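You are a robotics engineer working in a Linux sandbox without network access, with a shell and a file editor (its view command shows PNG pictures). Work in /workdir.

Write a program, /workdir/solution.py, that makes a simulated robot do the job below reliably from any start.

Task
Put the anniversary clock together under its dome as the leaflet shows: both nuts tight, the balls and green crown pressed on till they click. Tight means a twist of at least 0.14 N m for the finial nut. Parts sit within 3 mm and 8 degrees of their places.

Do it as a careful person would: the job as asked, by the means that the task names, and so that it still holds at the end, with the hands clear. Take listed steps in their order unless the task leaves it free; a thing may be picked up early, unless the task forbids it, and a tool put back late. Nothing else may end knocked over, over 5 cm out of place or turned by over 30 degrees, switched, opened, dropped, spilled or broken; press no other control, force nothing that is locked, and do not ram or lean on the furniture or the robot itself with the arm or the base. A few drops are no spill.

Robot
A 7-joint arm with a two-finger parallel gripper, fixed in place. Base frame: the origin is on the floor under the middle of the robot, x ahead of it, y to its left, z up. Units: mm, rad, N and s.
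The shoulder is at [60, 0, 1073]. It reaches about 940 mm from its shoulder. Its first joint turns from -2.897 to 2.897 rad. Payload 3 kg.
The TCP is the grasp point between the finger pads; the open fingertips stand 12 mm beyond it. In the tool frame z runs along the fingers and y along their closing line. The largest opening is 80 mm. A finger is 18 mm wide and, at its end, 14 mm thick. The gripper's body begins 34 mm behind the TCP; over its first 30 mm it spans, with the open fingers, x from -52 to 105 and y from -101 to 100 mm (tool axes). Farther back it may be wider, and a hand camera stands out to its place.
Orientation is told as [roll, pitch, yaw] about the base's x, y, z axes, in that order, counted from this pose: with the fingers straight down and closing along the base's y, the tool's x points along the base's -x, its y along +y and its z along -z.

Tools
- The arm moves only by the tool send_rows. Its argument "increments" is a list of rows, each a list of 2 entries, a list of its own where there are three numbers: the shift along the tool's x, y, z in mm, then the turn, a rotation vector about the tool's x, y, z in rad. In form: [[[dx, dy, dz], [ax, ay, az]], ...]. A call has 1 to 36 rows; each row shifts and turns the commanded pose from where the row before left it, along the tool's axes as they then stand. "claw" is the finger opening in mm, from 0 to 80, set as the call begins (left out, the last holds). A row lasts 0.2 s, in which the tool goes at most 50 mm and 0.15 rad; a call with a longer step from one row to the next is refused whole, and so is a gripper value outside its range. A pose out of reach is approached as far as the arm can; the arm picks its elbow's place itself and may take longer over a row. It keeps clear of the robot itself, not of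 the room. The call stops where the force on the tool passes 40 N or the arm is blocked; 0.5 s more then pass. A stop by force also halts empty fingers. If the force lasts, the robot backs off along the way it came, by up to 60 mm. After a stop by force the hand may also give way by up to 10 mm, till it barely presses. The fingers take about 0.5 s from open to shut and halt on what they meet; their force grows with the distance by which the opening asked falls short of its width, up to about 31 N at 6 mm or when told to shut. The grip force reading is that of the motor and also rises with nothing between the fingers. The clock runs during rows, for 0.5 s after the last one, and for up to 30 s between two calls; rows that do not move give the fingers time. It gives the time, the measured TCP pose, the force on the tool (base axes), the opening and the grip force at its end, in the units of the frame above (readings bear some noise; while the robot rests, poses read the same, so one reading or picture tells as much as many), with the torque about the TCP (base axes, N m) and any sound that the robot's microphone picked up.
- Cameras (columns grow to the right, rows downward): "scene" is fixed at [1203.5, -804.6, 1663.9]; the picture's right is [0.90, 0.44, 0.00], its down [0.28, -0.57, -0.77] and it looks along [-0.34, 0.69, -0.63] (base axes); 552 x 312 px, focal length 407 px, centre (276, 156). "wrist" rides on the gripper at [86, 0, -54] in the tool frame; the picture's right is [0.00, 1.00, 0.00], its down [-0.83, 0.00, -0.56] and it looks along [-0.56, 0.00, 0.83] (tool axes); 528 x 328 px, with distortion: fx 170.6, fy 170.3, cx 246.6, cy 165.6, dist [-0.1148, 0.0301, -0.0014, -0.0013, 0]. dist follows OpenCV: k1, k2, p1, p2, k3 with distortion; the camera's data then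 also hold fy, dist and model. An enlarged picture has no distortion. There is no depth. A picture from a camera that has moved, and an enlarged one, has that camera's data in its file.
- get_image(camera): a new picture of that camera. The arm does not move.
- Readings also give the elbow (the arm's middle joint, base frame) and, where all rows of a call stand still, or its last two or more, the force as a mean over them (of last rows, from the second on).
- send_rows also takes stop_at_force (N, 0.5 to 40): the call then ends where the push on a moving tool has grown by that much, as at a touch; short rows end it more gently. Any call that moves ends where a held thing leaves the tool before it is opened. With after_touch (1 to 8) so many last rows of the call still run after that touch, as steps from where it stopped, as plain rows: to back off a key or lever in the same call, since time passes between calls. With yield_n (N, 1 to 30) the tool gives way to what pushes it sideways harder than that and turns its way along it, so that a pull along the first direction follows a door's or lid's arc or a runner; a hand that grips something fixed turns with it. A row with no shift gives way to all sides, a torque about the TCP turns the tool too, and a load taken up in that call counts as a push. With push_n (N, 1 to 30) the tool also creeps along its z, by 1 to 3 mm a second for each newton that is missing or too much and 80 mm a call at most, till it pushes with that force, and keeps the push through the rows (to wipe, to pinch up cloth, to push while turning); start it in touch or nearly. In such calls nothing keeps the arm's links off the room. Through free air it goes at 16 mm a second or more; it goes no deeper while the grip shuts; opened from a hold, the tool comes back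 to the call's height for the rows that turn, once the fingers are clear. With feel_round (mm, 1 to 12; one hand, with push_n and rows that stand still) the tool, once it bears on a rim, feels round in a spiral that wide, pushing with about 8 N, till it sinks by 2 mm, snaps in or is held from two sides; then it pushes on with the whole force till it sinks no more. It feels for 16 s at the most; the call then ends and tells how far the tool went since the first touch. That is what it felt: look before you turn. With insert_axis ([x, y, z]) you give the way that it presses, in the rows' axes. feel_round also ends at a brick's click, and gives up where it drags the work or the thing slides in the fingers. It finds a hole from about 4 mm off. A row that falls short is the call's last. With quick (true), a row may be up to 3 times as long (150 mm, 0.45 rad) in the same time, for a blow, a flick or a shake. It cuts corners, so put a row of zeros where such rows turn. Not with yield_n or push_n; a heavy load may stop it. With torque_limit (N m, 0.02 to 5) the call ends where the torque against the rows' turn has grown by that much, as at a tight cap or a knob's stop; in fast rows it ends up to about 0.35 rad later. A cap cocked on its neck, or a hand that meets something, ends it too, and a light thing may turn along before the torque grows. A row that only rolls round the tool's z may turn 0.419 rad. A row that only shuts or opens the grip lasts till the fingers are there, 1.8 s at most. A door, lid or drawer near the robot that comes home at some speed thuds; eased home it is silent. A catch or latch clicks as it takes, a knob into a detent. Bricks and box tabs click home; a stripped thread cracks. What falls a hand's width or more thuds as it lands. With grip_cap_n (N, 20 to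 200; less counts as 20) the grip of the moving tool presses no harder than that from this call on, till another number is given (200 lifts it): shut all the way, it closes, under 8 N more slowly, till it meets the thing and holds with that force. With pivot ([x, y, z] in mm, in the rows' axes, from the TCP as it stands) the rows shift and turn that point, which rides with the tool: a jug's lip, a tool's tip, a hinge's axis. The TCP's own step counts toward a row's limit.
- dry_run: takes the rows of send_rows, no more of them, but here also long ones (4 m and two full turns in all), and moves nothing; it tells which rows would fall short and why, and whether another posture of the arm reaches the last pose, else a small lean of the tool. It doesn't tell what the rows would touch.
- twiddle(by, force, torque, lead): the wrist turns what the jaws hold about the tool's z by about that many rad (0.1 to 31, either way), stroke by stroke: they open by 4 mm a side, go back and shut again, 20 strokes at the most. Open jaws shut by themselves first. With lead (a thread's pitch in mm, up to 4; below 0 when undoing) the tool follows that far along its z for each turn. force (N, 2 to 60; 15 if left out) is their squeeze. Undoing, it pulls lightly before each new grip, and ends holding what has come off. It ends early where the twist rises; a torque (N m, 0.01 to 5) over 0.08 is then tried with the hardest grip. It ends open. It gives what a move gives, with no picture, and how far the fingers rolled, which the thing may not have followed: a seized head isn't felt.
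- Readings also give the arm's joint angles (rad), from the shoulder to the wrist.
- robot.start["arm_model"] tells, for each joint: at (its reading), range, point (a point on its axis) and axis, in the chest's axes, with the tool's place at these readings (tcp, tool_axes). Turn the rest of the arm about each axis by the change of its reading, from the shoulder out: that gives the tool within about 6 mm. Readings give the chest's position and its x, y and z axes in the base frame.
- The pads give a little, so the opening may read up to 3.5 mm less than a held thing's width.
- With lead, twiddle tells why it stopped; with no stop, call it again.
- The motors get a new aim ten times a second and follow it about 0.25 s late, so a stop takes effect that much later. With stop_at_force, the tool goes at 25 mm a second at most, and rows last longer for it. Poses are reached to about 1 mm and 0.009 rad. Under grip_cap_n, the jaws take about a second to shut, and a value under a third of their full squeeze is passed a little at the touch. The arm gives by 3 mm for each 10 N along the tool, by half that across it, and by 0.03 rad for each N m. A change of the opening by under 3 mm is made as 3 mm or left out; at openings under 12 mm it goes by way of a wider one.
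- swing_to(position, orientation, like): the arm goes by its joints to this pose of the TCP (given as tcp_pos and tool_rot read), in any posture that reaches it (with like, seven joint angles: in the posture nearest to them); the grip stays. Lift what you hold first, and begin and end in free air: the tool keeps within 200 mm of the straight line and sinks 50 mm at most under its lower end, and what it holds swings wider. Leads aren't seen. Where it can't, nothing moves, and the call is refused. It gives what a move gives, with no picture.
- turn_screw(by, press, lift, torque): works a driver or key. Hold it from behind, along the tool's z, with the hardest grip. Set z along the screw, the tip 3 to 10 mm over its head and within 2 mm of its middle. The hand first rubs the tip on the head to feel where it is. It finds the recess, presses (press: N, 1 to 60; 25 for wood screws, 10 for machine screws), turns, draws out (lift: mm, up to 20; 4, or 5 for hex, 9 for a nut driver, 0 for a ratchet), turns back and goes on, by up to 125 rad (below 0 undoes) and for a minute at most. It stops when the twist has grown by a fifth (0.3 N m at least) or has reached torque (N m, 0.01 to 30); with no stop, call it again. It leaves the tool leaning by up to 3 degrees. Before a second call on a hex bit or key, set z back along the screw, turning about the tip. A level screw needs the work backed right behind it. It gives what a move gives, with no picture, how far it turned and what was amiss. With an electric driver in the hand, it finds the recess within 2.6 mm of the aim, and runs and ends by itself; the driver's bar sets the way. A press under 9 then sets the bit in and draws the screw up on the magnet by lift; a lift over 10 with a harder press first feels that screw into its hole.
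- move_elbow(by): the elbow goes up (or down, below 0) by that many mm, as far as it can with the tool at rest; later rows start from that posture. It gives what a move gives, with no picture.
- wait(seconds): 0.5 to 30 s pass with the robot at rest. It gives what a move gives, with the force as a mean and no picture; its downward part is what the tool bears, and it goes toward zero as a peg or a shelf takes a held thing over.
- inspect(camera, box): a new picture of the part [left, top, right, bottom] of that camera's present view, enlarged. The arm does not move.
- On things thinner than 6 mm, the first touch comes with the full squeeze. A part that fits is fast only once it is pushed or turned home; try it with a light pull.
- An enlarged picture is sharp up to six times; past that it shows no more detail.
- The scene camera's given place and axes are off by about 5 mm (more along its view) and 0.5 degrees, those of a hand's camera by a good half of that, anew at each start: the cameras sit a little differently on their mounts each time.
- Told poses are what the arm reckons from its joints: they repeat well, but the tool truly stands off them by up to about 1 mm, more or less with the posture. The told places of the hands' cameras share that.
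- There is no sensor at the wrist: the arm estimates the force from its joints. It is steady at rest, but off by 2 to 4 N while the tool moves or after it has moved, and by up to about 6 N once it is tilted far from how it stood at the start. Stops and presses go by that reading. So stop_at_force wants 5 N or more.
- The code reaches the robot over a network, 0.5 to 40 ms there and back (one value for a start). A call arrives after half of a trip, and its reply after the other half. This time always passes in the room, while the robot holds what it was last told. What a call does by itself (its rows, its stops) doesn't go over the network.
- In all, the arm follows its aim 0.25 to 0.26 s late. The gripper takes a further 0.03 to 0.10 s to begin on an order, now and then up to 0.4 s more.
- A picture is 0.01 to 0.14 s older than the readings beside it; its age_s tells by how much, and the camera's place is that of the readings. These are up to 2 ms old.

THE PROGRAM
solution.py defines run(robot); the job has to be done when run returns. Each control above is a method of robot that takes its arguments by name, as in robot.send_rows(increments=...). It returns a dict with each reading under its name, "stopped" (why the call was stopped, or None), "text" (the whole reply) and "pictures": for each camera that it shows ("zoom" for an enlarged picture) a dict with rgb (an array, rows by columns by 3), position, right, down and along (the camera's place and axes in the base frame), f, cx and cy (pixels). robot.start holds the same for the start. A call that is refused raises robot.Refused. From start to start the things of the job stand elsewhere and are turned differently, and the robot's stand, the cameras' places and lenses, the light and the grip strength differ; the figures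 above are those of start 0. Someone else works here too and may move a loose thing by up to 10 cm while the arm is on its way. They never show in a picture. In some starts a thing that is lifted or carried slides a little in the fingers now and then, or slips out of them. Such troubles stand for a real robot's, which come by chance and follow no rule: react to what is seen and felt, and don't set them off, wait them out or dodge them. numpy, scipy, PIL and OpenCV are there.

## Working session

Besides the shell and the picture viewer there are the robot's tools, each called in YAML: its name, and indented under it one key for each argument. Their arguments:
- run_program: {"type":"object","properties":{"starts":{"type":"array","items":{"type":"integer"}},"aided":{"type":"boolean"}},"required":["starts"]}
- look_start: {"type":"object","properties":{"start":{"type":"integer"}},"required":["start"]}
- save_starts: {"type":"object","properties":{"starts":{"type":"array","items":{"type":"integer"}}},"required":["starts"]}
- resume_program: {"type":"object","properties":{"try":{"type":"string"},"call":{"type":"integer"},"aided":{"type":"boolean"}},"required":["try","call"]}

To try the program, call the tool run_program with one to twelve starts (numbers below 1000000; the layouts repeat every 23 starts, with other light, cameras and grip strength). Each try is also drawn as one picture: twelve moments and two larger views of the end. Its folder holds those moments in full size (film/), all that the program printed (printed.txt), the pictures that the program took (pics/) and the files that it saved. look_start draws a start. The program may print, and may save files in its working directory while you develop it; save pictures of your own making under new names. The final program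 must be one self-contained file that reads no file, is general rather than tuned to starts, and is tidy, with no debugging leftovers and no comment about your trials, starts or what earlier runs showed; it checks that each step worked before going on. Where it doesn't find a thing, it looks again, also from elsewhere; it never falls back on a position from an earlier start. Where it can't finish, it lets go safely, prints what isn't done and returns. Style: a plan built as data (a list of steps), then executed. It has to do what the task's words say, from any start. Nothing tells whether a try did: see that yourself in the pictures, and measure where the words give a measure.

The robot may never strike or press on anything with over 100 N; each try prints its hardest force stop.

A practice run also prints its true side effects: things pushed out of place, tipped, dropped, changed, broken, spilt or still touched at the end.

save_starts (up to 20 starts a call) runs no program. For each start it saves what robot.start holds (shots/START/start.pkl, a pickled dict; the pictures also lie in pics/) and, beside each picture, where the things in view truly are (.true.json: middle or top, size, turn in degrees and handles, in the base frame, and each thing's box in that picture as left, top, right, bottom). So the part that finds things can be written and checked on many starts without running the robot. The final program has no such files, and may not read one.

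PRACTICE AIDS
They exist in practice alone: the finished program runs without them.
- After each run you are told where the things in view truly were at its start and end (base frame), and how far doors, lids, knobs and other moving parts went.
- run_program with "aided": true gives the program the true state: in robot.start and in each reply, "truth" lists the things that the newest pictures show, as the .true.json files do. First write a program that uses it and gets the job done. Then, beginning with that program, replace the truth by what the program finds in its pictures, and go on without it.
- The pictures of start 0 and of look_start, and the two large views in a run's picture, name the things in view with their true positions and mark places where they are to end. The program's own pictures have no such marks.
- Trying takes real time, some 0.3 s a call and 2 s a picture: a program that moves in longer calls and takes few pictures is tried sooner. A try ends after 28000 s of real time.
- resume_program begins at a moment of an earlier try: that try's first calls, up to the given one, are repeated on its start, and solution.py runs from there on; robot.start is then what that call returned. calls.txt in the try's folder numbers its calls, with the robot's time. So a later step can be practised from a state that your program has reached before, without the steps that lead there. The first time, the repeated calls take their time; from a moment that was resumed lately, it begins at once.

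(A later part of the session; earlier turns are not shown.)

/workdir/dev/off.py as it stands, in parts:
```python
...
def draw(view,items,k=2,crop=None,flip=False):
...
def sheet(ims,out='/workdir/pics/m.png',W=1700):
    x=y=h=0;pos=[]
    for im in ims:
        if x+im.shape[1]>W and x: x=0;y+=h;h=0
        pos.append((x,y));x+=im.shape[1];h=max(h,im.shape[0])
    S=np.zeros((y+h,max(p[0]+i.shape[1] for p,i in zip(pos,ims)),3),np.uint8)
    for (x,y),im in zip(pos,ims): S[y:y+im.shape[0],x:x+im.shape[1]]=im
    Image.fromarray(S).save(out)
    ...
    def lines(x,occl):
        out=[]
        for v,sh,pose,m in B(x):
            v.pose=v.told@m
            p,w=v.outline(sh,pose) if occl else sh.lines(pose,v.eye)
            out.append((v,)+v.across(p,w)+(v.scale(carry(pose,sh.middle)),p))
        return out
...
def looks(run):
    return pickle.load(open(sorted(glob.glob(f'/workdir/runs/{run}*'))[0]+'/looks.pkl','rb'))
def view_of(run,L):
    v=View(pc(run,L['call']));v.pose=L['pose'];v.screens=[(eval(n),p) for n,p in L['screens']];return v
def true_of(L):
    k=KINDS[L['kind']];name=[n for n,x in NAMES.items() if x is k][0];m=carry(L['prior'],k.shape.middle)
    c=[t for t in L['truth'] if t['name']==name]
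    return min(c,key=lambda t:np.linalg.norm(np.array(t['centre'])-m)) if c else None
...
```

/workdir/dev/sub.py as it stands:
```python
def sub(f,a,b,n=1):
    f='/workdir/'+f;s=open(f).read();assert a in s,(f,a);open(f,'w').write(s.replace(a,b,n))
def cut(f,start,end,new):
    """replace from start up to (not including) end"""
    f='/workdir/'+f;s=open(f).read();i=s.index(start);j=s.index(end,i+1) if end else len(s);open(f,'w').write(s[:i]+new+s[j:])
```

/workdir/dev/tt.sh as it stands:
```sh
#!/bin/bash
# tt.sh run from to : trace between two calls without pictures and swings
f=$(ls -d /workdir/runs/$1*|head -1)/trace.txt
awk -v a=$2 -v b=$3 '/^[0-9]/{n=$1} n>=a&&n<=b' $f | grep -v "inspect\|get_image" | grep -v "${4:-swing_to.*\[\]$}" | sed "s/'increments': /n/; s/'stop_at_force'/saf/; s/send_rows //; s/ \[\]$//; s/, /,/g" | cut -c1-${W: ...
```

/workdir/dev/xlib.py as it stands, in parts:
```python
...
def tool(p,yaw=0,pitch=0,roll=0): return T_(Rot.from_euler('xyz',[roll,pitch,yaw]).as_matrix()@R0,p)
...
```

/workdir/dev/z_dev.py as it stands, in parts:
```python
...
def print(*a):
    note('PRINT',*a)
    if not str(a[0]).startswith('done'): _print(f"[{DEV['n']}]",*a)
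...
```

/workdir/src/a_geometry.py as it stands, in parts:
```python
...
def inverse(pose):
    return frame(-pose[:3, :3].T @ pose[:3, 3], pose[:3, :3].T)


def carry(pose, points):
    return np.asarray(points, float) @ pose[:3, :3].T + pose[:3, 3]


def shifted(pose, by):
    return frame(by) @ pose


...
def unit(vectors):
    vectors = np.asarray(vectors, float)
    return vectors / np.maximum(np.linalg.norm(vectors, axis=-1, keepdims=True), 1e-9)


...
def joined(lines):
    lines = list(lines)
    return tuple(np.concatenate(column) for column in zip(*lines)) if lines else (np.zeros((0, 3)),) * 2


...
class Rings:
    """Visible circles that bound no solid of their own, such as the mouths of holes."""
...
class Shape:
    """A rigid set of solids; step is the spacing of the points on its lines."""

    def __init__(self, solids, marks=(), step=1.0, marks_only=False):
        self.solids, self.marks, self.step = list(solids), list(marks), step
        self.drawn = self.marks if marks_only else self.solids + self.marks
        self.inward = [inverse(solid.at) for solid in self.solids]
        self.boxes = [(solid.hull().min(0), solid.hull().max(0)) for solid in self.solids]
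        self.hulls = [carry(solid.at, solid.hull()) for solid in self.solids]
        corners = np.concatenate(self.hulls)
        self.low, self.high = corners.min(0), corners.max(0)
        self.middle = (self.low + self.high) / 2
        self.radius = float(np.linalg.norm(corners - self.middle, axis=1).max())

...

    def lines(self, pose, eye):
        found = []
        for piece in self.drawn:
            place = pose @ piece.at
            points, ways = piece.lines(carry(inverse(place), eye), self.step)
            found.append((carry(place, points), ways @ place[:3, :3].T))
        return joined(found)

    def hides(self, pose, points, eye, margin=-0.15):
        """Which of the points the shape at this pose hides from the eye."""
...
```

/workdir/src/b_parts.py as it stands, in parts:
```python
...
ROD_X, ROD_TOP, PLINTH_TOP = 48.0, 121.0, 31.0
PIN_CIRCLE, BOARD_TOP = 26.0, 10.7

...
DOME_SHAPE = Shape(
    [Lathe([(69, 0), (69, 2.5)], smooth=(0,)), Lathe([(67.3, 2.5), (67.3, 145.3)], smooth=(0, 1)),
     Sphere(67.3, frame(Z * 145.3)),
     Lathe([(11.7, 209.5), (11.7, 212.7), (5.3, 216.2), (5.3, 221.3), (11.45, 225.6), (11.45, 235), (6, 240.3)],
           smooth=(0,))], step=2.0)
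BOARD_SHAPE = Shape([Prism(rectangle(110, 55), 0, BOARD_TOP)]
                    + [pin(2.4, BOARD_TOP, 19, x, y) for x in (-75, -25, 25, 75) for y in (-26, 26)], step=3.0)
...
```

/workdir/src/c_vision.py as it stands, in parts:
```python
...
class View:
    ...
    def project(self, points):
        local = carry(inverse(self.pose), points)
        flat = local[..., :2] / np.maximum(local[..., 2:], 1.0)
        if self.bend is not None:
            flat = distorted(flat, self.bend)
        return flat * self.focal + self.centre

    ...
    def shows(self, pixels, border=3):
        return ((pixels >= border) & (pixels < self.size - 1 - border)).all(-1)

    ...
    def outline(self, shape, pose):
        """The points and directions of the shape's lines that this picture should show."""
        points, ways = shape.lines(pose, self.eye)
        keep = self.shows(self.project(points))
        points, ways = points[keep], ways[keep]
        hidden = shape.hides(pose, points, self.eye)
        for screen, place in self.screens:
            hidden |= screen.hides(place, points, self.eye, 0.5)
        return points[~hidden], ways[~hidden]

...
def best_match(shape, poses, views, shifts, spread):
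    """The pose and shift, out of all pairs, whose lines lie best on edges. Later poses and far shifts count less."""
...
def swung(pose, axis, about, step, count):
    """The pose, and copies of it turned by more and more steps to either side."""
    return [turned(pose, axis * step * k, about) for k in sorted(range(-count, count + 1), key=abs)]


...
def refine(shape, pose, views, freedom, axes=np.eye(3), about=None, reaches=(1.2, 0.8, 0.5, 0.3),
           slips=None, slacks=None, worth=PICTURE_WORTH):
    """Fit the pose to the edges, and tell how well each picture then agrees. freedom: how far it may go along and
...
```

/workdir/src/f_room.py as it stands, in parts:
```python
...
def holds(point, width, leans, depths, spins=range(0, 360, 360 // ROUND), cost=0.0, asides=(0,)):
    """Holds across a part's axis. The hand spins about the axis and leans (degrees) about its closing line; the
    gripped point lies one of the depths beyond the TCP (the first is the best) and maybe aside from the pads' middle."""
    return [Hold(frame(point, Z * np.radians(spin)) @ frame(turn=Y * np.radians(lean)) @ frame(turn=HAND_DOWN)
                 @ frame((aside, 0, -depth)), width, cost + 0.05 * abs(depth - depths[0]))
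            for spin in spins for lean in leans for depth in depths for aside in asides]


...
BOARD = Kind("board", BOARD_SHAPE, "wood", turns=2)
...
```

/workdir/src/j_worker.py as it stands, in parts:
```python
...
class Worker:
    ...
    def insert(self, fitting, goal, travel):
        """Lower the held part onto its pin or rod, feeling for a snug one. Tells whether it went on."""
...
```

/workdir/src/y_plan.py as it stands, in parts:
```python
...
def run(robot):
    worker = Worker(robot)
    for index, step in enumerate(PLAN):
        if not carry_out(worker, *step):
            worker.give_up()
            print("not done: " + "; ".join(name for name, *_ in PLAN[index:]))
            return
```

View /workdir/runs/038_start13/film.png

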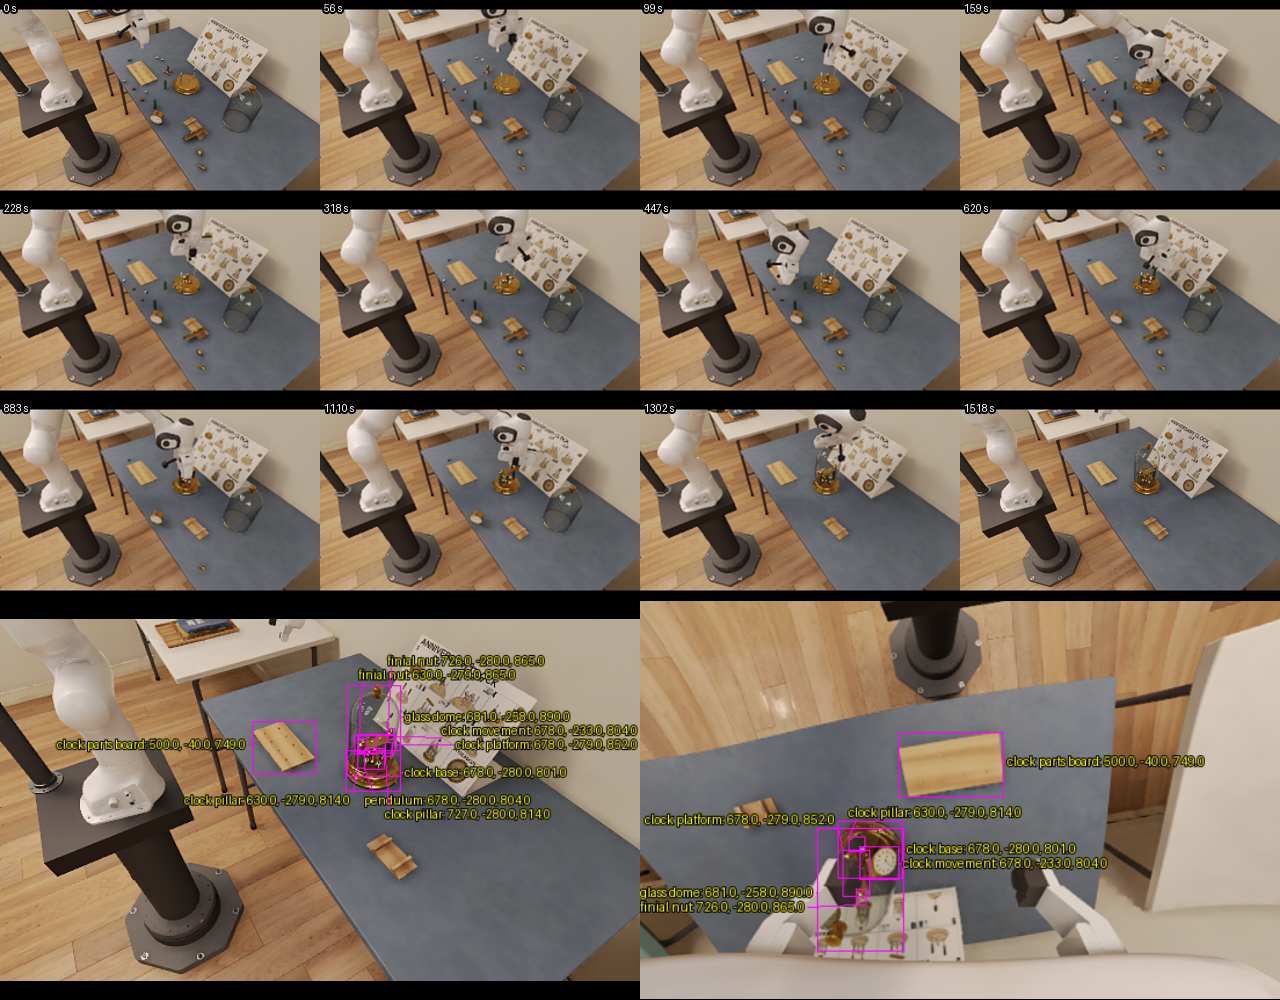

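```bash
cd /workdir && n=$(grep "passed its limit" runs/038_start13/trace.txt | head -1 | cut -d' ' -f1); W=260 dev/tt.sh 038_start13 $((n-5)) $((n+2)) xxx | cut -c1-260; echo; W=200 dev/tt.sh 038_start10 322 344 | grep -v "update [dlnprbcm]" | cut -c1-220; echo; W=200 dev/tt.sh 038_start15 429 530 | grep "#" | grep -v "update"| cut -c1-220;  grep "hole" runs/038_start15/trace.txt
```

```text
438 {n2,'claw': 30.0} -> 554.8 [555.4,-241.3,883.0] [0.002,-0.002,1.649] F[-0.4,0.4,-0.8] w29.9
439 swing_to {} -> 557.1 [555.0,-238.7,866.2] [0.002,-0.003,0.525] F[-0.3,-0.8,-0.8] w29.9
   # update pillar 1 True [0.75] [554.64,-238.85,740.11] ERR [-0.4,0.2,0.1] tilt 0/0 yaw 0/-113.0
441 {n3} -> 558.3 [554.6,-238.9,821.7] [0.002,-0.003,0.524] F[0.4,-1.0,0.0] w29.9
442 {n7,saf: 8.0} -> 560.3 [554.9,-238.7,796.7] [0.002,-0.003,0.525] F[-0.8,-0.1,-0.7] w29.9
443 {n2,'claw': 0.0} -> 561.3 [554.9,-238.6,797.2] [0.002,-0.002,0.525] F[-0.8,-0.4,0.3] w15.1 ['stopped in row 2: the force on the tool passed its limit at 40 N (the readings are from after the stop); the commanded pose is now the measured one']
444 {n5} -> 562.8 [554.2,-238.5,847.5] [0.002,-0.003,0.525] F[-0.8,0.5,-0.9] w15.1
   # held pillar [0.84] in tool [-0.0,0.71,57.63] [-0.01,-0.01,-1.0] ERR [0.4,-0.1,-0.9] tilt 1/1 yaw -0/-114.0
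   # move pillar 0.0s ('cost',0.03,'slide',0,'open',15.7,30,'take z',[0.0,0.0,-1.0],'put z',[0.01,-0.01,-1.0],'in tool',[-0.0,0.7,57.6])

   # move foot 4.0s ('cost',1.36,'slide',47,'open',35,35,'take z',[0.0,0.0,-1.0],'put z',[0.0,0.0,-1.0],'in tool',[0.0,0.0,13.5])
   # move foot 1.5s ('cost',1.44,'slide',25,'open',35,35,'take z',[-0.25,0.43,-0.87],'put z',[-0.49,0.11,-0.87],'in tool',[-3.7,0.0,15.5])
   # update foot 2 True [0.87,0.89] [399.56,622.96,739.7] ERR [0.6,-0.0,-0.3] tilt 0/0 yaw 0/-178.0
   # move foot 4.1s ('cost',1.36,'slide',47,'open',35,35,'take z',[0.0,0.0,-1.0],'put z',[0.0,0.0,-1.0],'in tool',[0.0,0.0,13.5])
327 {n2,'claw': 35.0} -> 448.4 [390.9,625.3,836.8] [0.0,0.003,2.643] F[1.4,0.6,-0.2] w35.0
   # update foot 1 True [0.84] [399.36,622.76,739.58] ERR [0.4,-0.2,-0.4] tilt 0/0 yaw 0/-178.0
330 {n3} -> 451.8 [398.7,622.8,778.5] [0.0,-0.002,1.569] F[-0.6,0.7,-0.4] w35.0
331 {n7,saf: 8.0} -> 453.7 [399.5,622.8,753.1] [0.002,0.0,1.569] F[1.3,-0.3,-0.7] w35.0
332 {n2,'claw': 0.0} -> 454.8 [399.5,622.8,753.0] [0.002,0.0,1.569] F[1.4,-0.2,-0.6] w0.0
333 {n2,'claw': 35.0} -> 456.0 [399.5,622.8,753.0] [0.002,0.0,1.569] F[1.4,-0.3,-0.6] w35.0
334 {n5} -> 457.5 [400.0,622.5,822.8] [0.002,0.0,1.569] F[-0.8,1.4,-0.9] w35.0
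   # PRINT trouble (put foot 1 on its rod): the fingers did not get hold of the foot
   # STATE 334
   # move foot 4.2s ('cost',1.36,'slide',47,'open',35,35,'take z',[0.0,0.0,-1.0],'put z',[0.0,0.0,-1.0],'in tool',[0.0,0.0,13.5])
   # move foot 1.6s ('cost',1.44,'slide',25,'open',35,35,'take z',[-0.25,0.43,-0.87],'put z',[-0.49,0.11,-0.87],'in tool',[-3.7,0.0,15.5])
   # update foot 2 False [0.02,0.01] [399.36,622.76,739.58] ERR [-55.6,-53.2,-0.4] tilt 0/0 yaw 0/-169.0
   # PRINT trouble (put foot 1 on its rod): the foot is not where it was
   # STATE 343
344 {n2,'claw': 80.0} -> 479.1 [392.4,626.6,836.4] [0.002,0.004,2.646] F[1.7,1.3,-0.2] w80.0

   # hole None ERR [0.1,1.6,-0.9] tilt 0/0 yaw 0/113.0
   # PRINT trouble (press ball 2 onto the pendulum): the ball did not go on
   # STATE 429
   # move ball 1.7s ('cost',0.74,'slide',0,'open',33,33,'take z',[0.09,-0.15,-0.98],'put z',[0.17,0.02,-0.98],'in tool',[-1.4,0.0,15.7])
   # move ball 4.8s ('cost',0.89,'slide',0,'open',33,33,'take z',[0.17,-0.04,-0.98],'put z',[0.17,0.02,-0.98],'in tool',[1.4,-0.0,15.7])
   # move ball 0.3s None
   # move ball 1.8s ('cost',0.75,'slide',0,'open',33,33,'take z',[-0.17,-0.04,-0.98],'put z',[0.17,0.02,-0.98],'in tool',[-1.4,-0.0,15.7])
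   # held ball [0.87] in tool [-1.79,0.06,16.75] [0.18,-0.0,-0.98] ERR [-0.7,1.0,-1.4] tilt 0/0 yaw -0/113.0
   # move ball 0.2s ('cost',0.54,'slide',0,'open',19,33,'take z',[-0.17,-0.05,-0.98],'put z',[0.17,0.02,-0.98],'in tool',[-1.8,0.1,16.7])
   # held ball [0.9] in tool [-0.72,0.08,15.69] [0.18,-0.0,-0.98] ERR [1.3,0.8,0.2] tilt 0/0 yaw 171/-75.0
   # lower -> 0.85 ERR [0.5,0.7,0.3] tilt 0/1 yaw 162/-84.0
   # insert -> True ball [0.23,0.09,1.35]
   # height ball -0.5 ERR [-0.6,1.0,-1.5] tilt 0/0 yaw 162/-84.0
   # PRINT done: press ball 2 onto the pendulum
   # end press ball 2 onto the pendulum True 289s real 36s cpu
   # ===== press ball 3 onto the pendulum
   # STATE 497
   # move ball 3.2s ('cost',0.65,'slide',0,'open',33,33,'take z',[-0.17,0.04,-0.98],'put z',[-0.17,0.0,-0.98],'in tool',[-1.4,0.0,15.7])
   # move ball 0.2s None
   # move ball 3.3s ('cost',0.67,'slide',0,'open',33,33,'take z',[-0.0,-0.17,-0.98],'put z',[-0.17,0.0,-0.98],'in tool',[-1.4,0.0,15.7])
   # hole [0.67, -0.73, -0.13] ERR [1.9, 0.4, 0.6] tilt 0/81 yaw -75/48.0
   # hole None ERR [0.1, 1.6, -0.9] tilt 0/0 yaw 0/113.0
```

```bash
cd /workdir && cat > dev/t2.py <<'EOF'
exec(open('/workdir/dev/off.py').read())
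ims=[]
KN=DOME_SHAPE.solids[-1]
variants={'old':DOME_SHAPE,'knob3':Shape(DOME_SHAPE.solids,[KN]*3,2.0),'knob6':Shape(DOME_SHAPE.solids,[KN]*6,2.0)}
for run in('034_start5','034_start8','038_start3','038_start10','038_start13'):
    try: LL=looks(run)
    except Exception as e: print(run,e);continue
    for L in LL:
        if L['kind']=='dome' and L['held']:
            view=view_of(run,L);t=true_of(L);tool=L['tool'];out=[]
            for name,shape in variants.items():
                pads, closing = carry(tool, Z * 3.5), tool[:3, 1]
                slides = np.arange(-10, 14, 0.4)[:, None] * unit(closing * closing[2] - Z)
                swing,best=0.05,(0,None)
                for count in (4, 20):
                    pose = best_match(shape, swung(L['prior'], closing, pads, min(1.2 / shape.radius, 0.06), count), [view], slides, 0.3)
                    pose, (support,) = refine(shape, pose, [view], [2, 0.2, 2, swing / 10, swing, swing / 10], tool[:3, :3], pads)
                    best = max(best, (support, pose), key=lambda entry: entry[0])
                    if support>.62: break
                out.append(f"{name} {best[0]:.2f} {carry(best[1],shape.middle)-t['centre']}")
            print(run,L['call'],*out)
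            if L['call']<745 and run[:3]=='038': ims.append(draw(view,[(DOME_SHAPE,best[1])],1))
sheet(ims)
EOF
OMP_NUM_THREADS=1 python3 dev/t2.py
```

```text
034_start5 721 old 0.76 [ 0.94 -0.27 -0.27] knob3 0.66 [ 0.94 -0.27 -0.33] knob6 0.62 [ 0.94 -0.26 -0.34]
034_start5 724 old 0.68 [0.94 0.52 0.4 ] knob3 0.53 [0.89 0.52 0.77] knob6 0.47 [0.89 0.53 0.97]
034_start8 765 old 0.77 [-0.97  1.19  1.  ] knob3 0.69 [-0.93  1.18  1.3 ] knob6 0.65 [-0.93  1.17  1.32]
034_start8 769 old 0.69 [-0.62  1.    0.84] knob3 0.63 [-0.62  0.92  1.02] knob6 0.61 [-0.65  0.8   1.32]
038_start3 776 old 0.76 [-0.25 -0.67 -4.27] knob3 0.70 [-0.23 -0.61 -1.17] knob6 0.68 [-0.14 -0.55 -1.09]
038_start3 780 old 0.61 [1.46 0.93 0.67] knob3 0.48 [1.61 0.98 0.63] knob6 0.37 [1.62 0.93 0.82]
038_start10 721 old 0.54 [ 0.4  -0.07  5.02] knob3 0.41 [ 0.5  -0.14  5.35] knob6 0.36 [ 0.53 -0.15  5.43]
038_start10 726 old 0.61 [-0.7  -0.58 -6.52] knob3 0.35 [-1.21 -2.5  -3.49] knob6 0.31 [-1.22 -2.51 -3.5 ]
038_start13 729 old 0.56 [-0.57 -0.32 -0.06] knob3 0.53 [-0.69 -0.25  0.19] knob6 0.53 [-0.71 -0.19  0.24]
038_start13 735 old 0.44 [ 0.3   0.12 -2.18] knob3 0.27 [ 0.26  0.05 -1.78] knob6 0.24 [ 0.97  2.53 -0.96]
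038_start13 743 old 0.24 [0.93 0.22 3.43] knob3 0.07 [ 0.34 -1.34  3.37] knob6 0.03 [ 0.39 -1.25  3.32]
038_start13 751 old 0.28 [ 0.11 -0.88  3.25] knob3 0.10 [ 0.11 -0.94  3.71] knob6 0.06 [ 0.12 -0.95  3.68]
038_start13 758 old 0.40 [ 2.02  0.93 -2.73] knob3 0.35 [ 2.17  0.91 -1.16] knob6 0.33 [ 1.71  0.67 -0.58]Traceback (most recent call last):
  File "/workdir/dev/t2.py", line 20, in <module>
    out.append(f"{name} {best[0]:.2f} {carry(best[1],shape.middle)-t['centre']}")
                                       ~~~~~^^^^^^^^^^^^^^^^^^^^^^
  File "<string>", line 34, in carry
TypeError: 'NoneType' object is not subscriptable
```

```bash
cd /workdir && cat > dev/t3.py <<'EOF'
exec(open('/workdir/dev/off.py').read())
ims=[]
for run in('034_start8','038_start3','038_start10'):
    for L in looks(run):
        if L['kind']=='dome' and L['held']:
            view=view_of(run,L);t=true_of(L)
            p=L['prior'];p=shifted(p,t['centre']-carry(p,DOME_SHAPE.middle))
            print(run,L['call'],carry(L['prior'],DOME_SHAPE.middle)-t['centre'],t)
            ims.append(draw(view,[(DOME_SHAPE,p)],1))
sheet(ims)
EOF
OMP_NUM_THREADS=1 python3 dev/t3.py | cut -c1-200
```

```text
034_start8 765 [ 0.5   0.92 -0.25] {'name': 'glass dome', 'centre': [647.0, 285.0, 909.0], 'size': [140.0, 140.0, 240.0], 'yaw': 115.0, 'tilt': 0, 'foot_top_z': [789.0, 1030.0]}
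034_start8 769 [-1.42 -0.14  0.59] {'name': 'glass dome', 'centre': [212.0, 431.0, 1112.0], 'size': [140.0, 140.0, 240.0], 'yaw': 161.0, 'tilt': 0, 'foot_top_z': [992.0, 1233.0]}
038_start3 776 [ 0.41 -0.61 -2.41] {'name': 'glass dome', 'centre': [818.0, 240.0, 910.0], 'size': [140.0, 140.0, 240.0], 'yaw': -120.0, 'tilt': 0, 'foot_top_z': [790.0, 1030.0]}
038_start3 780 [-0.77 -1.28 -3.71] {'name': 'glass dome', 'centre': [498.0, 502.0, 1115.0], 'size': [140.0, 140.0, 240.0], 'yaw': -92.0, 'tilt': 0, 'foot_top_z': [995.0, 1236.0]}
038_start10 721 [0.68 0.1  0.42] {'name': 'glass dome', 'centre': [800.0, 373.0, 910.0], 'size': [140.0, 140.0, 240.0], 'yaw': 25.0, 'tilt': 0, 'foot_top_z': [790.0, 1030.0]}
038_start10 726 [0.41 0.62 4.53] {'name': 'glass dome', 'centre': [479.0, 522.0, 1108.0], 'size': [140.0, 140.0, 240.0], 'yaw': 43.0, 'tilt': 1, 'foot_top_z': [987.0, 1229.0]}
```

View /workdir/pics/m.png

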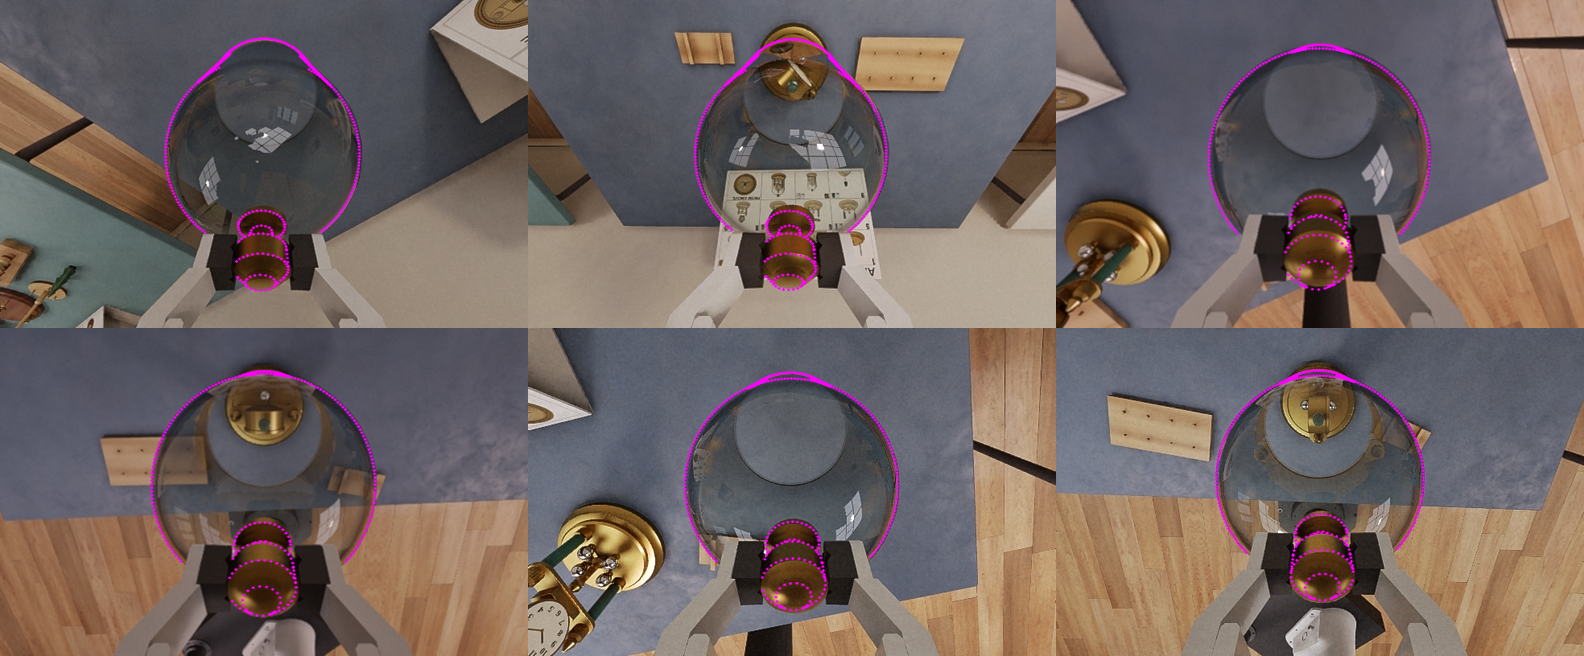

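```bash
cd /workdir && cat > /tmp/e2.py <<'EOF'
import sys;sys.path.insert(0,'/workdir/dev')
from sub import *
sub('src/a_geometry.py','''    """A rigid set of solids; step is the spacing of the points on its lines."""

    def __init__(self, solids, marks=(), step=1.0, marks_only=False):
        self.solids, self.marks, self.step = list(solids), list(marks), step
''','''    """A rigid set of solids; step is the spacing of the points on its lines. through: marks that show through it."""

    def __init__(self, solids, marks=(), step=1.0, marks_only=False, through=()):
        self.solids, self.marks, self.step, self.through = list(solids), list(marks), step, through
''')
sub('src/a_geometry.py','''    def lines(self, pose, eye):
        found = []
        for piece in self.drawn:
''','''    def lines(self, pose, eye, pieces):
        found = []
        for piece in pieces:
''')
sub('src/c_vision.py','''        points, ways = shape.lines(pose, self.eye)
        keep = self.shows(self.project(points))
        points, ways = points[keep], ways[keep]
        hidden = shape.hides(pose, points, self.eye)
''','''        points, ways = shape.lines(pose, self.eye, shape.drawn)
        keep = self.shows(self.project(points))
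        keep[keep] = ~shape.hides(pose, points[keep], self.eye)
        points, ways = joined([(points[keep], ways[keep]), shape.lines(pose, self.eye, shape.through)])
        hidden = ~self.shows(self.project(points))
''')
sub('src/b_parts.py','''           smooth=(0,))], step=2.0)
BOARD''','''           smooth=(0,))], step=2.0, through=[Rings([(RIM, 1.0)])])
BOARD''')
sub('src/b_parts.py','PIN_CIRCLE, BOARD_TOP = 26.0, 10.7','PIN_CIRCLE, BOARD_TOP, RIM = 26.0, 10.7, 65.5')
EOF
python3 /tmp/e2.py; cat > dev/t2.py <<'EOF'
exec(open('/workdir/dev/off.py').read())
cases=[]
for run in('034_start5','034_start8','038_start3','038_start10','038_start13'):
    for L in looks(run):
        if L['kind']=='dome' and L['held'] and not(run=='038_start13' and L['call']>745): cases.append((run,L,view_of(run,L),true_of(L)))
for rings in ([],[(65.3,1)],[(66,2.5)],[(67,2.5)],[(69,0)],[(65.3,1),(69,2.5)]):
    shape=Shape(DOME_SHAPE.solids,step=2.0,through=[Rings(rings)] if rings else ());out=[]
    for run,L,view,t in cases:
        tool=L['tool']
        pads, closing = carry(tool, Z * 3.5), tool[:3, 1]
        slides = np.arange(-10, 14, 0.4)[:, None] * unit(closing * closing[2] - Z)
        swing,best=0.05,(-1,None)
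        for count in (4, 20):
            pose = best_match(shape, swung(L['prior'], closing, pads, min(1.2 / shape.radius, 0.06), count), [view], slides, 0.3)
            pose, (support,) = refine(shape, pose, [view], [2, 0.2, 2, swing / 10, swing, swing / 10], tool[:3, :3], pads)
            best = max(best, (support, pose), key=lambda entry: entry[0])
            if support>.62: break
        e=carry(best[1],shape.middle)-t['centre'];out.append(f"{best[0]:.2f}|{np.hypot(*e[:2]):.1f}|{e[2]:.1f}")
    print(rings,*out)
print(inverse(holds(Z*230,23,(15,),(3.5,))[0].pose)[:3,3])
EOF
OMP_NUM_THREADS=1 python3 dev/t2.py
```

```text
[] 0.76|1.0|-0.3 0.68|1.1|0.4 0.77|1.5|1.0 0.69|1.2|0.8 0.76|0.7|-4.3 0.61|1.7|0.7 0.54|0.4|5.0 0.61|0.9|-6.5 0.56|0.7|-0.1 0.44|0.3|-2.2 0.24|1.0|3.4
[(65.3, 1)] 0.76|0.9|0.0 0.68|1.1|0.5 0.74|1.6|1.0 0.67|1.1|1.2 0.78|1.0|-0.8 0.81|1.0|0.5 0.62|0.5|5.0 0.62|1.1|-6.1 0.61|0.6|-0.1 0.53|2.6|-1.4 0.48|0.5|2.3
[(66, 2.5)] 0.78|0.9|0.3 0.69|1.1|0.8 0.76|1.5|1.1 0.67|1.3|0.7 0.79|0.7|-1.2 0.82|1.1|-0.3 0.78|0.4|2.2 0.59|1.2|-7.5 0.63|0.6|-0.1 0.52|1.5|-1.4 0.42|0.4|2.9
[(67, 2.5)] 0.77|0.9|-0.2 0.71|1.1|0.3 0.74|1.6|1.0 0.67|1.3|0.3 0.80|0.7|-2.7 0.83|0.9|0.5 0.77|0.6|1.5 0.63|1.2|-8.4 0.63|0.7|-0.1 0.53|0.3|-1.4 0.47|0.5|2.1
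[(69, 0)] 0.74|1.0|-0.5 0.69|1.1|0.1 0.71|1.5|0.9 0.62|1.2|0.9 0.74|0.7|-5.9 0.79|1.2|-0.5 0.69|0.6|1.7 0.62|0.9|-6.7 0.62|0.8|-0.2 0.52|0.6|-1.6 0.32|1.4|3.2
[(65.3, 1), (69, 2.5)] 0.71|1.0|-0.4 0.67|1.2|-0.2 0.68|1.5|0.9 0.61|1.1|0.8 0.71|1.3|-3.7 0.74|1.4|-0.6 0.58|0.5|4.3 0.60|0.9|-6.8 0.65|0.4|-0.1 0.51|2.6|-1.4 0.48|1.7|1.6
[-59.53   0.   225.66]
```

```bash
cd /workdir && wc -l src/*.py && cat dev/build.sh && cat src/b_parts.py && cat src/y_plan.py
```

```text
   309 src/a_geometry.py
    88 src/b_parts.py
   250 src/c_vision.py
   164 src/d_arm.py
    87 src/e_camera.py
   218 src/f_room.py
   271 src/g_planner.py
   213 src/h_chart.py
   204 src/i_eyes.py
   412 src/j_worker.py
    61 src/y_plan.py
  2277 total
#!/bin/bash
# build.sh [extra files]: concatenates src into solution.py
cd /workdir; cat src/[a-z]_*.py "$@" > solution.py; python3 -m py_compile solution.py


# ---------------------------------------------------------------------------
# The kit and what else stands on the table. A part's z is its axis as built, from its underside.
# ---------------------------------------------------------------------------

ROD_X, ROD_TOP, PLINTH_TOP = 48.0, 121.0, 31.0
PIN_CIRCLE, BOARD_TOP, RIM = 26.0, 10.7, 65.5


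def pin(radius, bottom, top, x=0.0, y=0.0):
    return Lathe([(radius, bottom), (radius, top - 1.1), (radius - 1.1, top)], frame((x, y, 0)), smooth=(0, 1))


def stadium(half_length, radius):
    return np.r_[circle(radius, 11, (half_length - radius, 0), -np.pi / 2, np.pi / 2),
                 circle(radius, 11, (radius - half_length, 0), np.pi / 2, 1.5 * np.pi)]


def quarter(index):
    return frame(turn=Z * index * np.pi / 2)


BASE_SHAPE = Shape(
    [Lathe([(81.6, 0), (81.6, 8.5), (75, 21.1), (64.75, 21.11), (64.75, 27.4), (61.8, PLINTH_TOP)], smooth=(0, 1, 3)),
     Lathe([(6.2, PLINTH_TOP), (6.2, 33.8)], smooth=(0,)), pin(2.2, 33.8, 60)]
    + [Lathe([(3, PLINTH_TOP), (3, 105), (3, ROD_TOP - 1.2), (1.8, ROD_TOP)], frame(X * side * ROD_X), smooth=(0, 2))
       for side in (-1, 1)], step=2.0)
PENDULUM_SHAPE = Shape(
    [Lathe([(10, 0), (10, 5.7), (5.2, 9.9), (5.2, 40), (7.35, 43.1), (7.35, 52.6), (3, 57.8)], smooth=(0, 3))]
    + [solid for k in range(4) for solid in (
        Lathe([(5.95, 0), (5.95, 4.9)], quarter(k) @ frame(X * PIN_CIRCLE)),
        pin(2.25, 4.9, 14.3, *level(k * np.pi / 2)[:2] * PIN_CIRCLE),
        Prism(rectangle(7, 3.05, (15, 0)), 0.5, 3.5, quarter(k)))], step=1.0)
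BALL_SHAPE = Shape([Sphere(9.8, frame(Z * 8.3))], step=0.5)
LOOSE_BALL_SHAPE = Shape(BALL_SHAPE.solids, [Horizon(*BALL_SHAPE.solids)], step=0.5)
BALL_MOUTH = ((5.9, 8.2), (4.1, 8.2), (2.7, 6.7))
FOOT_SHAPE = Shape([Lathe([(10.5, 0), (10.5, 12)])], [Rings([(5.35, 0), (5.35, 12)])], step=0.8)
PILLAR_SHAPE = Shape([Lathe([(7.9, 0), (7.9, 62)])], [Rings([(5.3, 0), (5.3, 62)])], step=1.0)
PLATFORM_SHAPE = Shape([Prism(stadium(60, 17), 0, 4.1), pin(2.45, 4.1, 14, -13), pin(2.45, 4.1, 14, 13)],
                       [Rings([(4.3, 0), (4.3, 4.1)], frame(X * side * ROD_X)) for side in (-1, 1)], step=1.5)
NUT_SHAPE = Shape([Lathe([(9.55, 0), (9.55, 12.9), (5.4, 15.9), (6.9, 20.9), (1.3, 30)])], [Rings([(4.55, 0)])], step=0.7)
MOVEMENT_SHAPE = Shape(
    [Lathe([(29, -15.9), (30, -14.9), (30, 11.2), (31.8, 11.3), (31.8, 15.7), (29.1, 16.9)],
           frame(Z * 41, X * np.pi / 2), smooth=(2,)),
     Prism(rectangle(23.5, 14.4), 0, 12), Lathe([(7, 70), (7, 74)], smooth=(0,)), pin(2.4, 74, 82.2)], step=1.5)
CROWN_SHAPE = Shape([Lathe([(8.45, 0), (8.45, 11.1), (4.2, 13.2)], smooth=(2,)), Sphere(7.25, frame(Z * 19.3)),
                     Lathe([(3, 25.6), (0.4, 31.2)], smooth=(0, 1))], [Rings([(3.9, 0)])], step=0.7)
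DOME_SHAPE = Shape(
    [Lathe([(69, 0), (69, 2.5)], smooth=(0,)), Lathe([(67.3, 2.5), (67.3, 145.3)], smooth=(0, 1)),
     Sphere(67.3, frame(Z * 145.3)),
     Lathe([(11.7, 209.5), (11.7, 212.7), (5.3, 216.2), (5.3, 221.3), (11.45, 225.6), (11.45, 235), (6, 240.3)],
           smooth=(0,))], step=2.0, through=[Rings([(RIM, 1.0)])])
BOARD_SHAPE = Shape([Prism(rectangle(110, 55), 0, BOARD_TOP)]
                    + [pin(2.4, BOARD_TOP, 19, x, y) for x in (-75, -25, 25, 75) for y in (-26, 26)], step=3.0)
REST_SHAPE = Shape([Prism(rectangle(60, 30), 0, 5.2)] + [Prism(rectangle(4, 30, (x, 0)), 5.2, 17) for x in (-34, 34)],
                   step=2.0)
LEAFLET_SHAPE = Shape([Prism(rectangle(211, 152, (0, 152)), -2, 0, frame(Z * 2, X * np.pi / 3))], step=6.0)


def across_hand(outline, low, high):
    """A solid with an (x, z) outline in the tool's frame, between two places on the closing line."""
    return Prism(outline, -max(low, high), -min(low, high), frame(turn=X * np.pi / 2))


def finger_solids(side, face):
    tip = [(-9, -6), (9, -6), (9, 10.5), (7.5, 12), (-7.5, 12), (-9, 10.5)]
    return [across_hand(outline, side * (face + inner), side * (face + outer)) for outline, inner, outer in (
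        (tip, 0, 14.5), (rectangle(10, 4.5, (0, -10.5)), 9, 21), (rectangle(11, 9.5, (0, -24.5)), 11, 26))]


FINGERS = {side: Shape(finger_solids(side, 0)) for side in (-1, 1)}
FINGER_LINES = {side: Shape([Prism(rectangle(7, 4, (0, side * 5)), -4, 11)], [Strokes(np.array([
    [(8.87, 9.45, -4.87), (8.87, 9.45, 10)], [(9.17, 14.32, -4.87), (9.17, 14.32, 10)],
    [(7.37, 2, 12), (7.37, 12.8, 12)], [(-7.67, 2, -4.87), (-7.67, 7.45, -4.87)]]) * (1, side, 1))], 0.5, True)
    for side in (-1, 1)}
PALM = Shape([across_hand([(-29, -112), (29, -112), (24.5, -70), (20.5, -45), (15.5, -34), (-15.5, -34),
                           (-20.5, -45), (-24.5, -70)], -102, 102)])


@functools.cache
def hand_shape(opening):
    """The gripper with its camera, in the tool's frame."""
    return Shape(PALM.solids + finger_solids(-1, opening / 2) + finger_solids(1, opening / 2) + [
        Prism(rectangle(11, 15, (-41, 0)), -84, -45),
        across_hand([(90, -83), (110, -68), (94, -47), (74, -61)], -15, 15),
        across_hand([(28, -99), (82, -76), (78, -65), (24, -88)], -6, 6),
        Lathe([(45, -200), (45, -108)]), Prism(rectangle(36, 30, (0, -62)), -152, -108)])


# ---------------------------------------------------------------------------
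# The plan, in the leaflet's order
# ---------------------------------------------------------------------------

ATTEMPTS = 8


def on_rods(height):
    return [frame((side * ROD_X, 0, height)) for side in (-1, 1)]


FIT_PENDULUM = Fitting(PENDULUM, [frame(Z * 34.7)], 25.3, 8, Worker.see_seated)
FIT_BALL = Fitting(BALL, [quarter(k) @ frame((PIN_CIRCLE, 0, 4.9)) for k in range(4)], 9.4, 4.5, Worker.press_home,
                   carrier=PENDULUM)
FIT_FOOT = Fitting(FOOT, on_rods(PLINTH_TOP), 90, 15, Worker.see_seated, snug=False, slides=(0, 25, 47, 60))
FIT_PILLAR = Fitting(PILLAR, on_rods(43), 78, 15, Worker.see_seated, snug=False, slides=(0, 25, 50))
FIT_PLATFORM = Fitting(PLATFORM, [frame(Z * 105)], 16, 6, Worker.see_seated)
FIT_NUT = Fitting(NUT, on_rods(116), 5, 3.6, Worker.screw_down)
FIT_MOVEMENT = Fitting(MOVEMENT, [frame(Z * 109.6) @ quarter(k) for k in (0, 2)], 9.5, 4, Worker.see_seated)
FIT_CROWN = Fitting(CROWN, [frame(Z * 183.6)], 8.2, 5, Worker.press_home)
FIT_DOME = Fitting(DOME, [frame(Z * 22)], 195, 3, Worker.see_seated, snug=False)

PLAN = [
    ("find the parts", Worker.survey),
    ("make room round the base", Worker.make_room, [FIT_FOOT, FIT_PILLAR, FIT_PLATFORM, FIT_NUT, FIT_MOVEMENT, FIT_CROWN]),
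    ("put the pendulum on the centre pin", Worker.assemble, FIT_PENDULUM),
    *[(f"press ball {number} onto the pendulum", Worker.assemble, FIT_BALL) for number in (1, 2, 3, 4)],
    ("square the pendulum", Worker.square_pendulum),
    *[(f"put foot {number} on its rod", Worker.assemble, FIT_FOOT) for number in (1, 2)],
    *[(f"put pillar {number} on its rod", Worker.assemble, FIT_PILLAR) for number in (1, 2)],
    ("lay the platform on the pillars", Worker.assemble, FIT_PLATFORM),
    *[(f"screw nut {number} tight", Worker.assemble, FIT_NUT) for number in (1, 2)],
    ("stand the movement on the platform", Worker.assemble, FIT_MOVEMENT),
    ("press the crown onto the movement", Worker.assemble, FIT_CROWN),
    ("set the dome over the clock", Worker.assemble, FIT_DOME),
    ("stand clear", Worker.stand_clear),
]


def carry_out(worker, name, action, *arguments):
    """Do one step, trying again after a trouble. Tells whether it is done."""
    for _ in range(ATTEMPTS):
        try:
            worker.regain()
            action(worker, *arguments)
            print(f"done: {name}")
            return True
        except Trouble as trouble:
            print(f"trouble ({name}): {trouble}")
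    return False


def run(robot):
    worker = Worker(robot)
    for index, step in enumerate(PLAN):
        if not carry_out(worker, *step):
            worker.give_up()
            print("not done: " + "; ".join(name for name, *_ in PLAN[index:]))
            return
```

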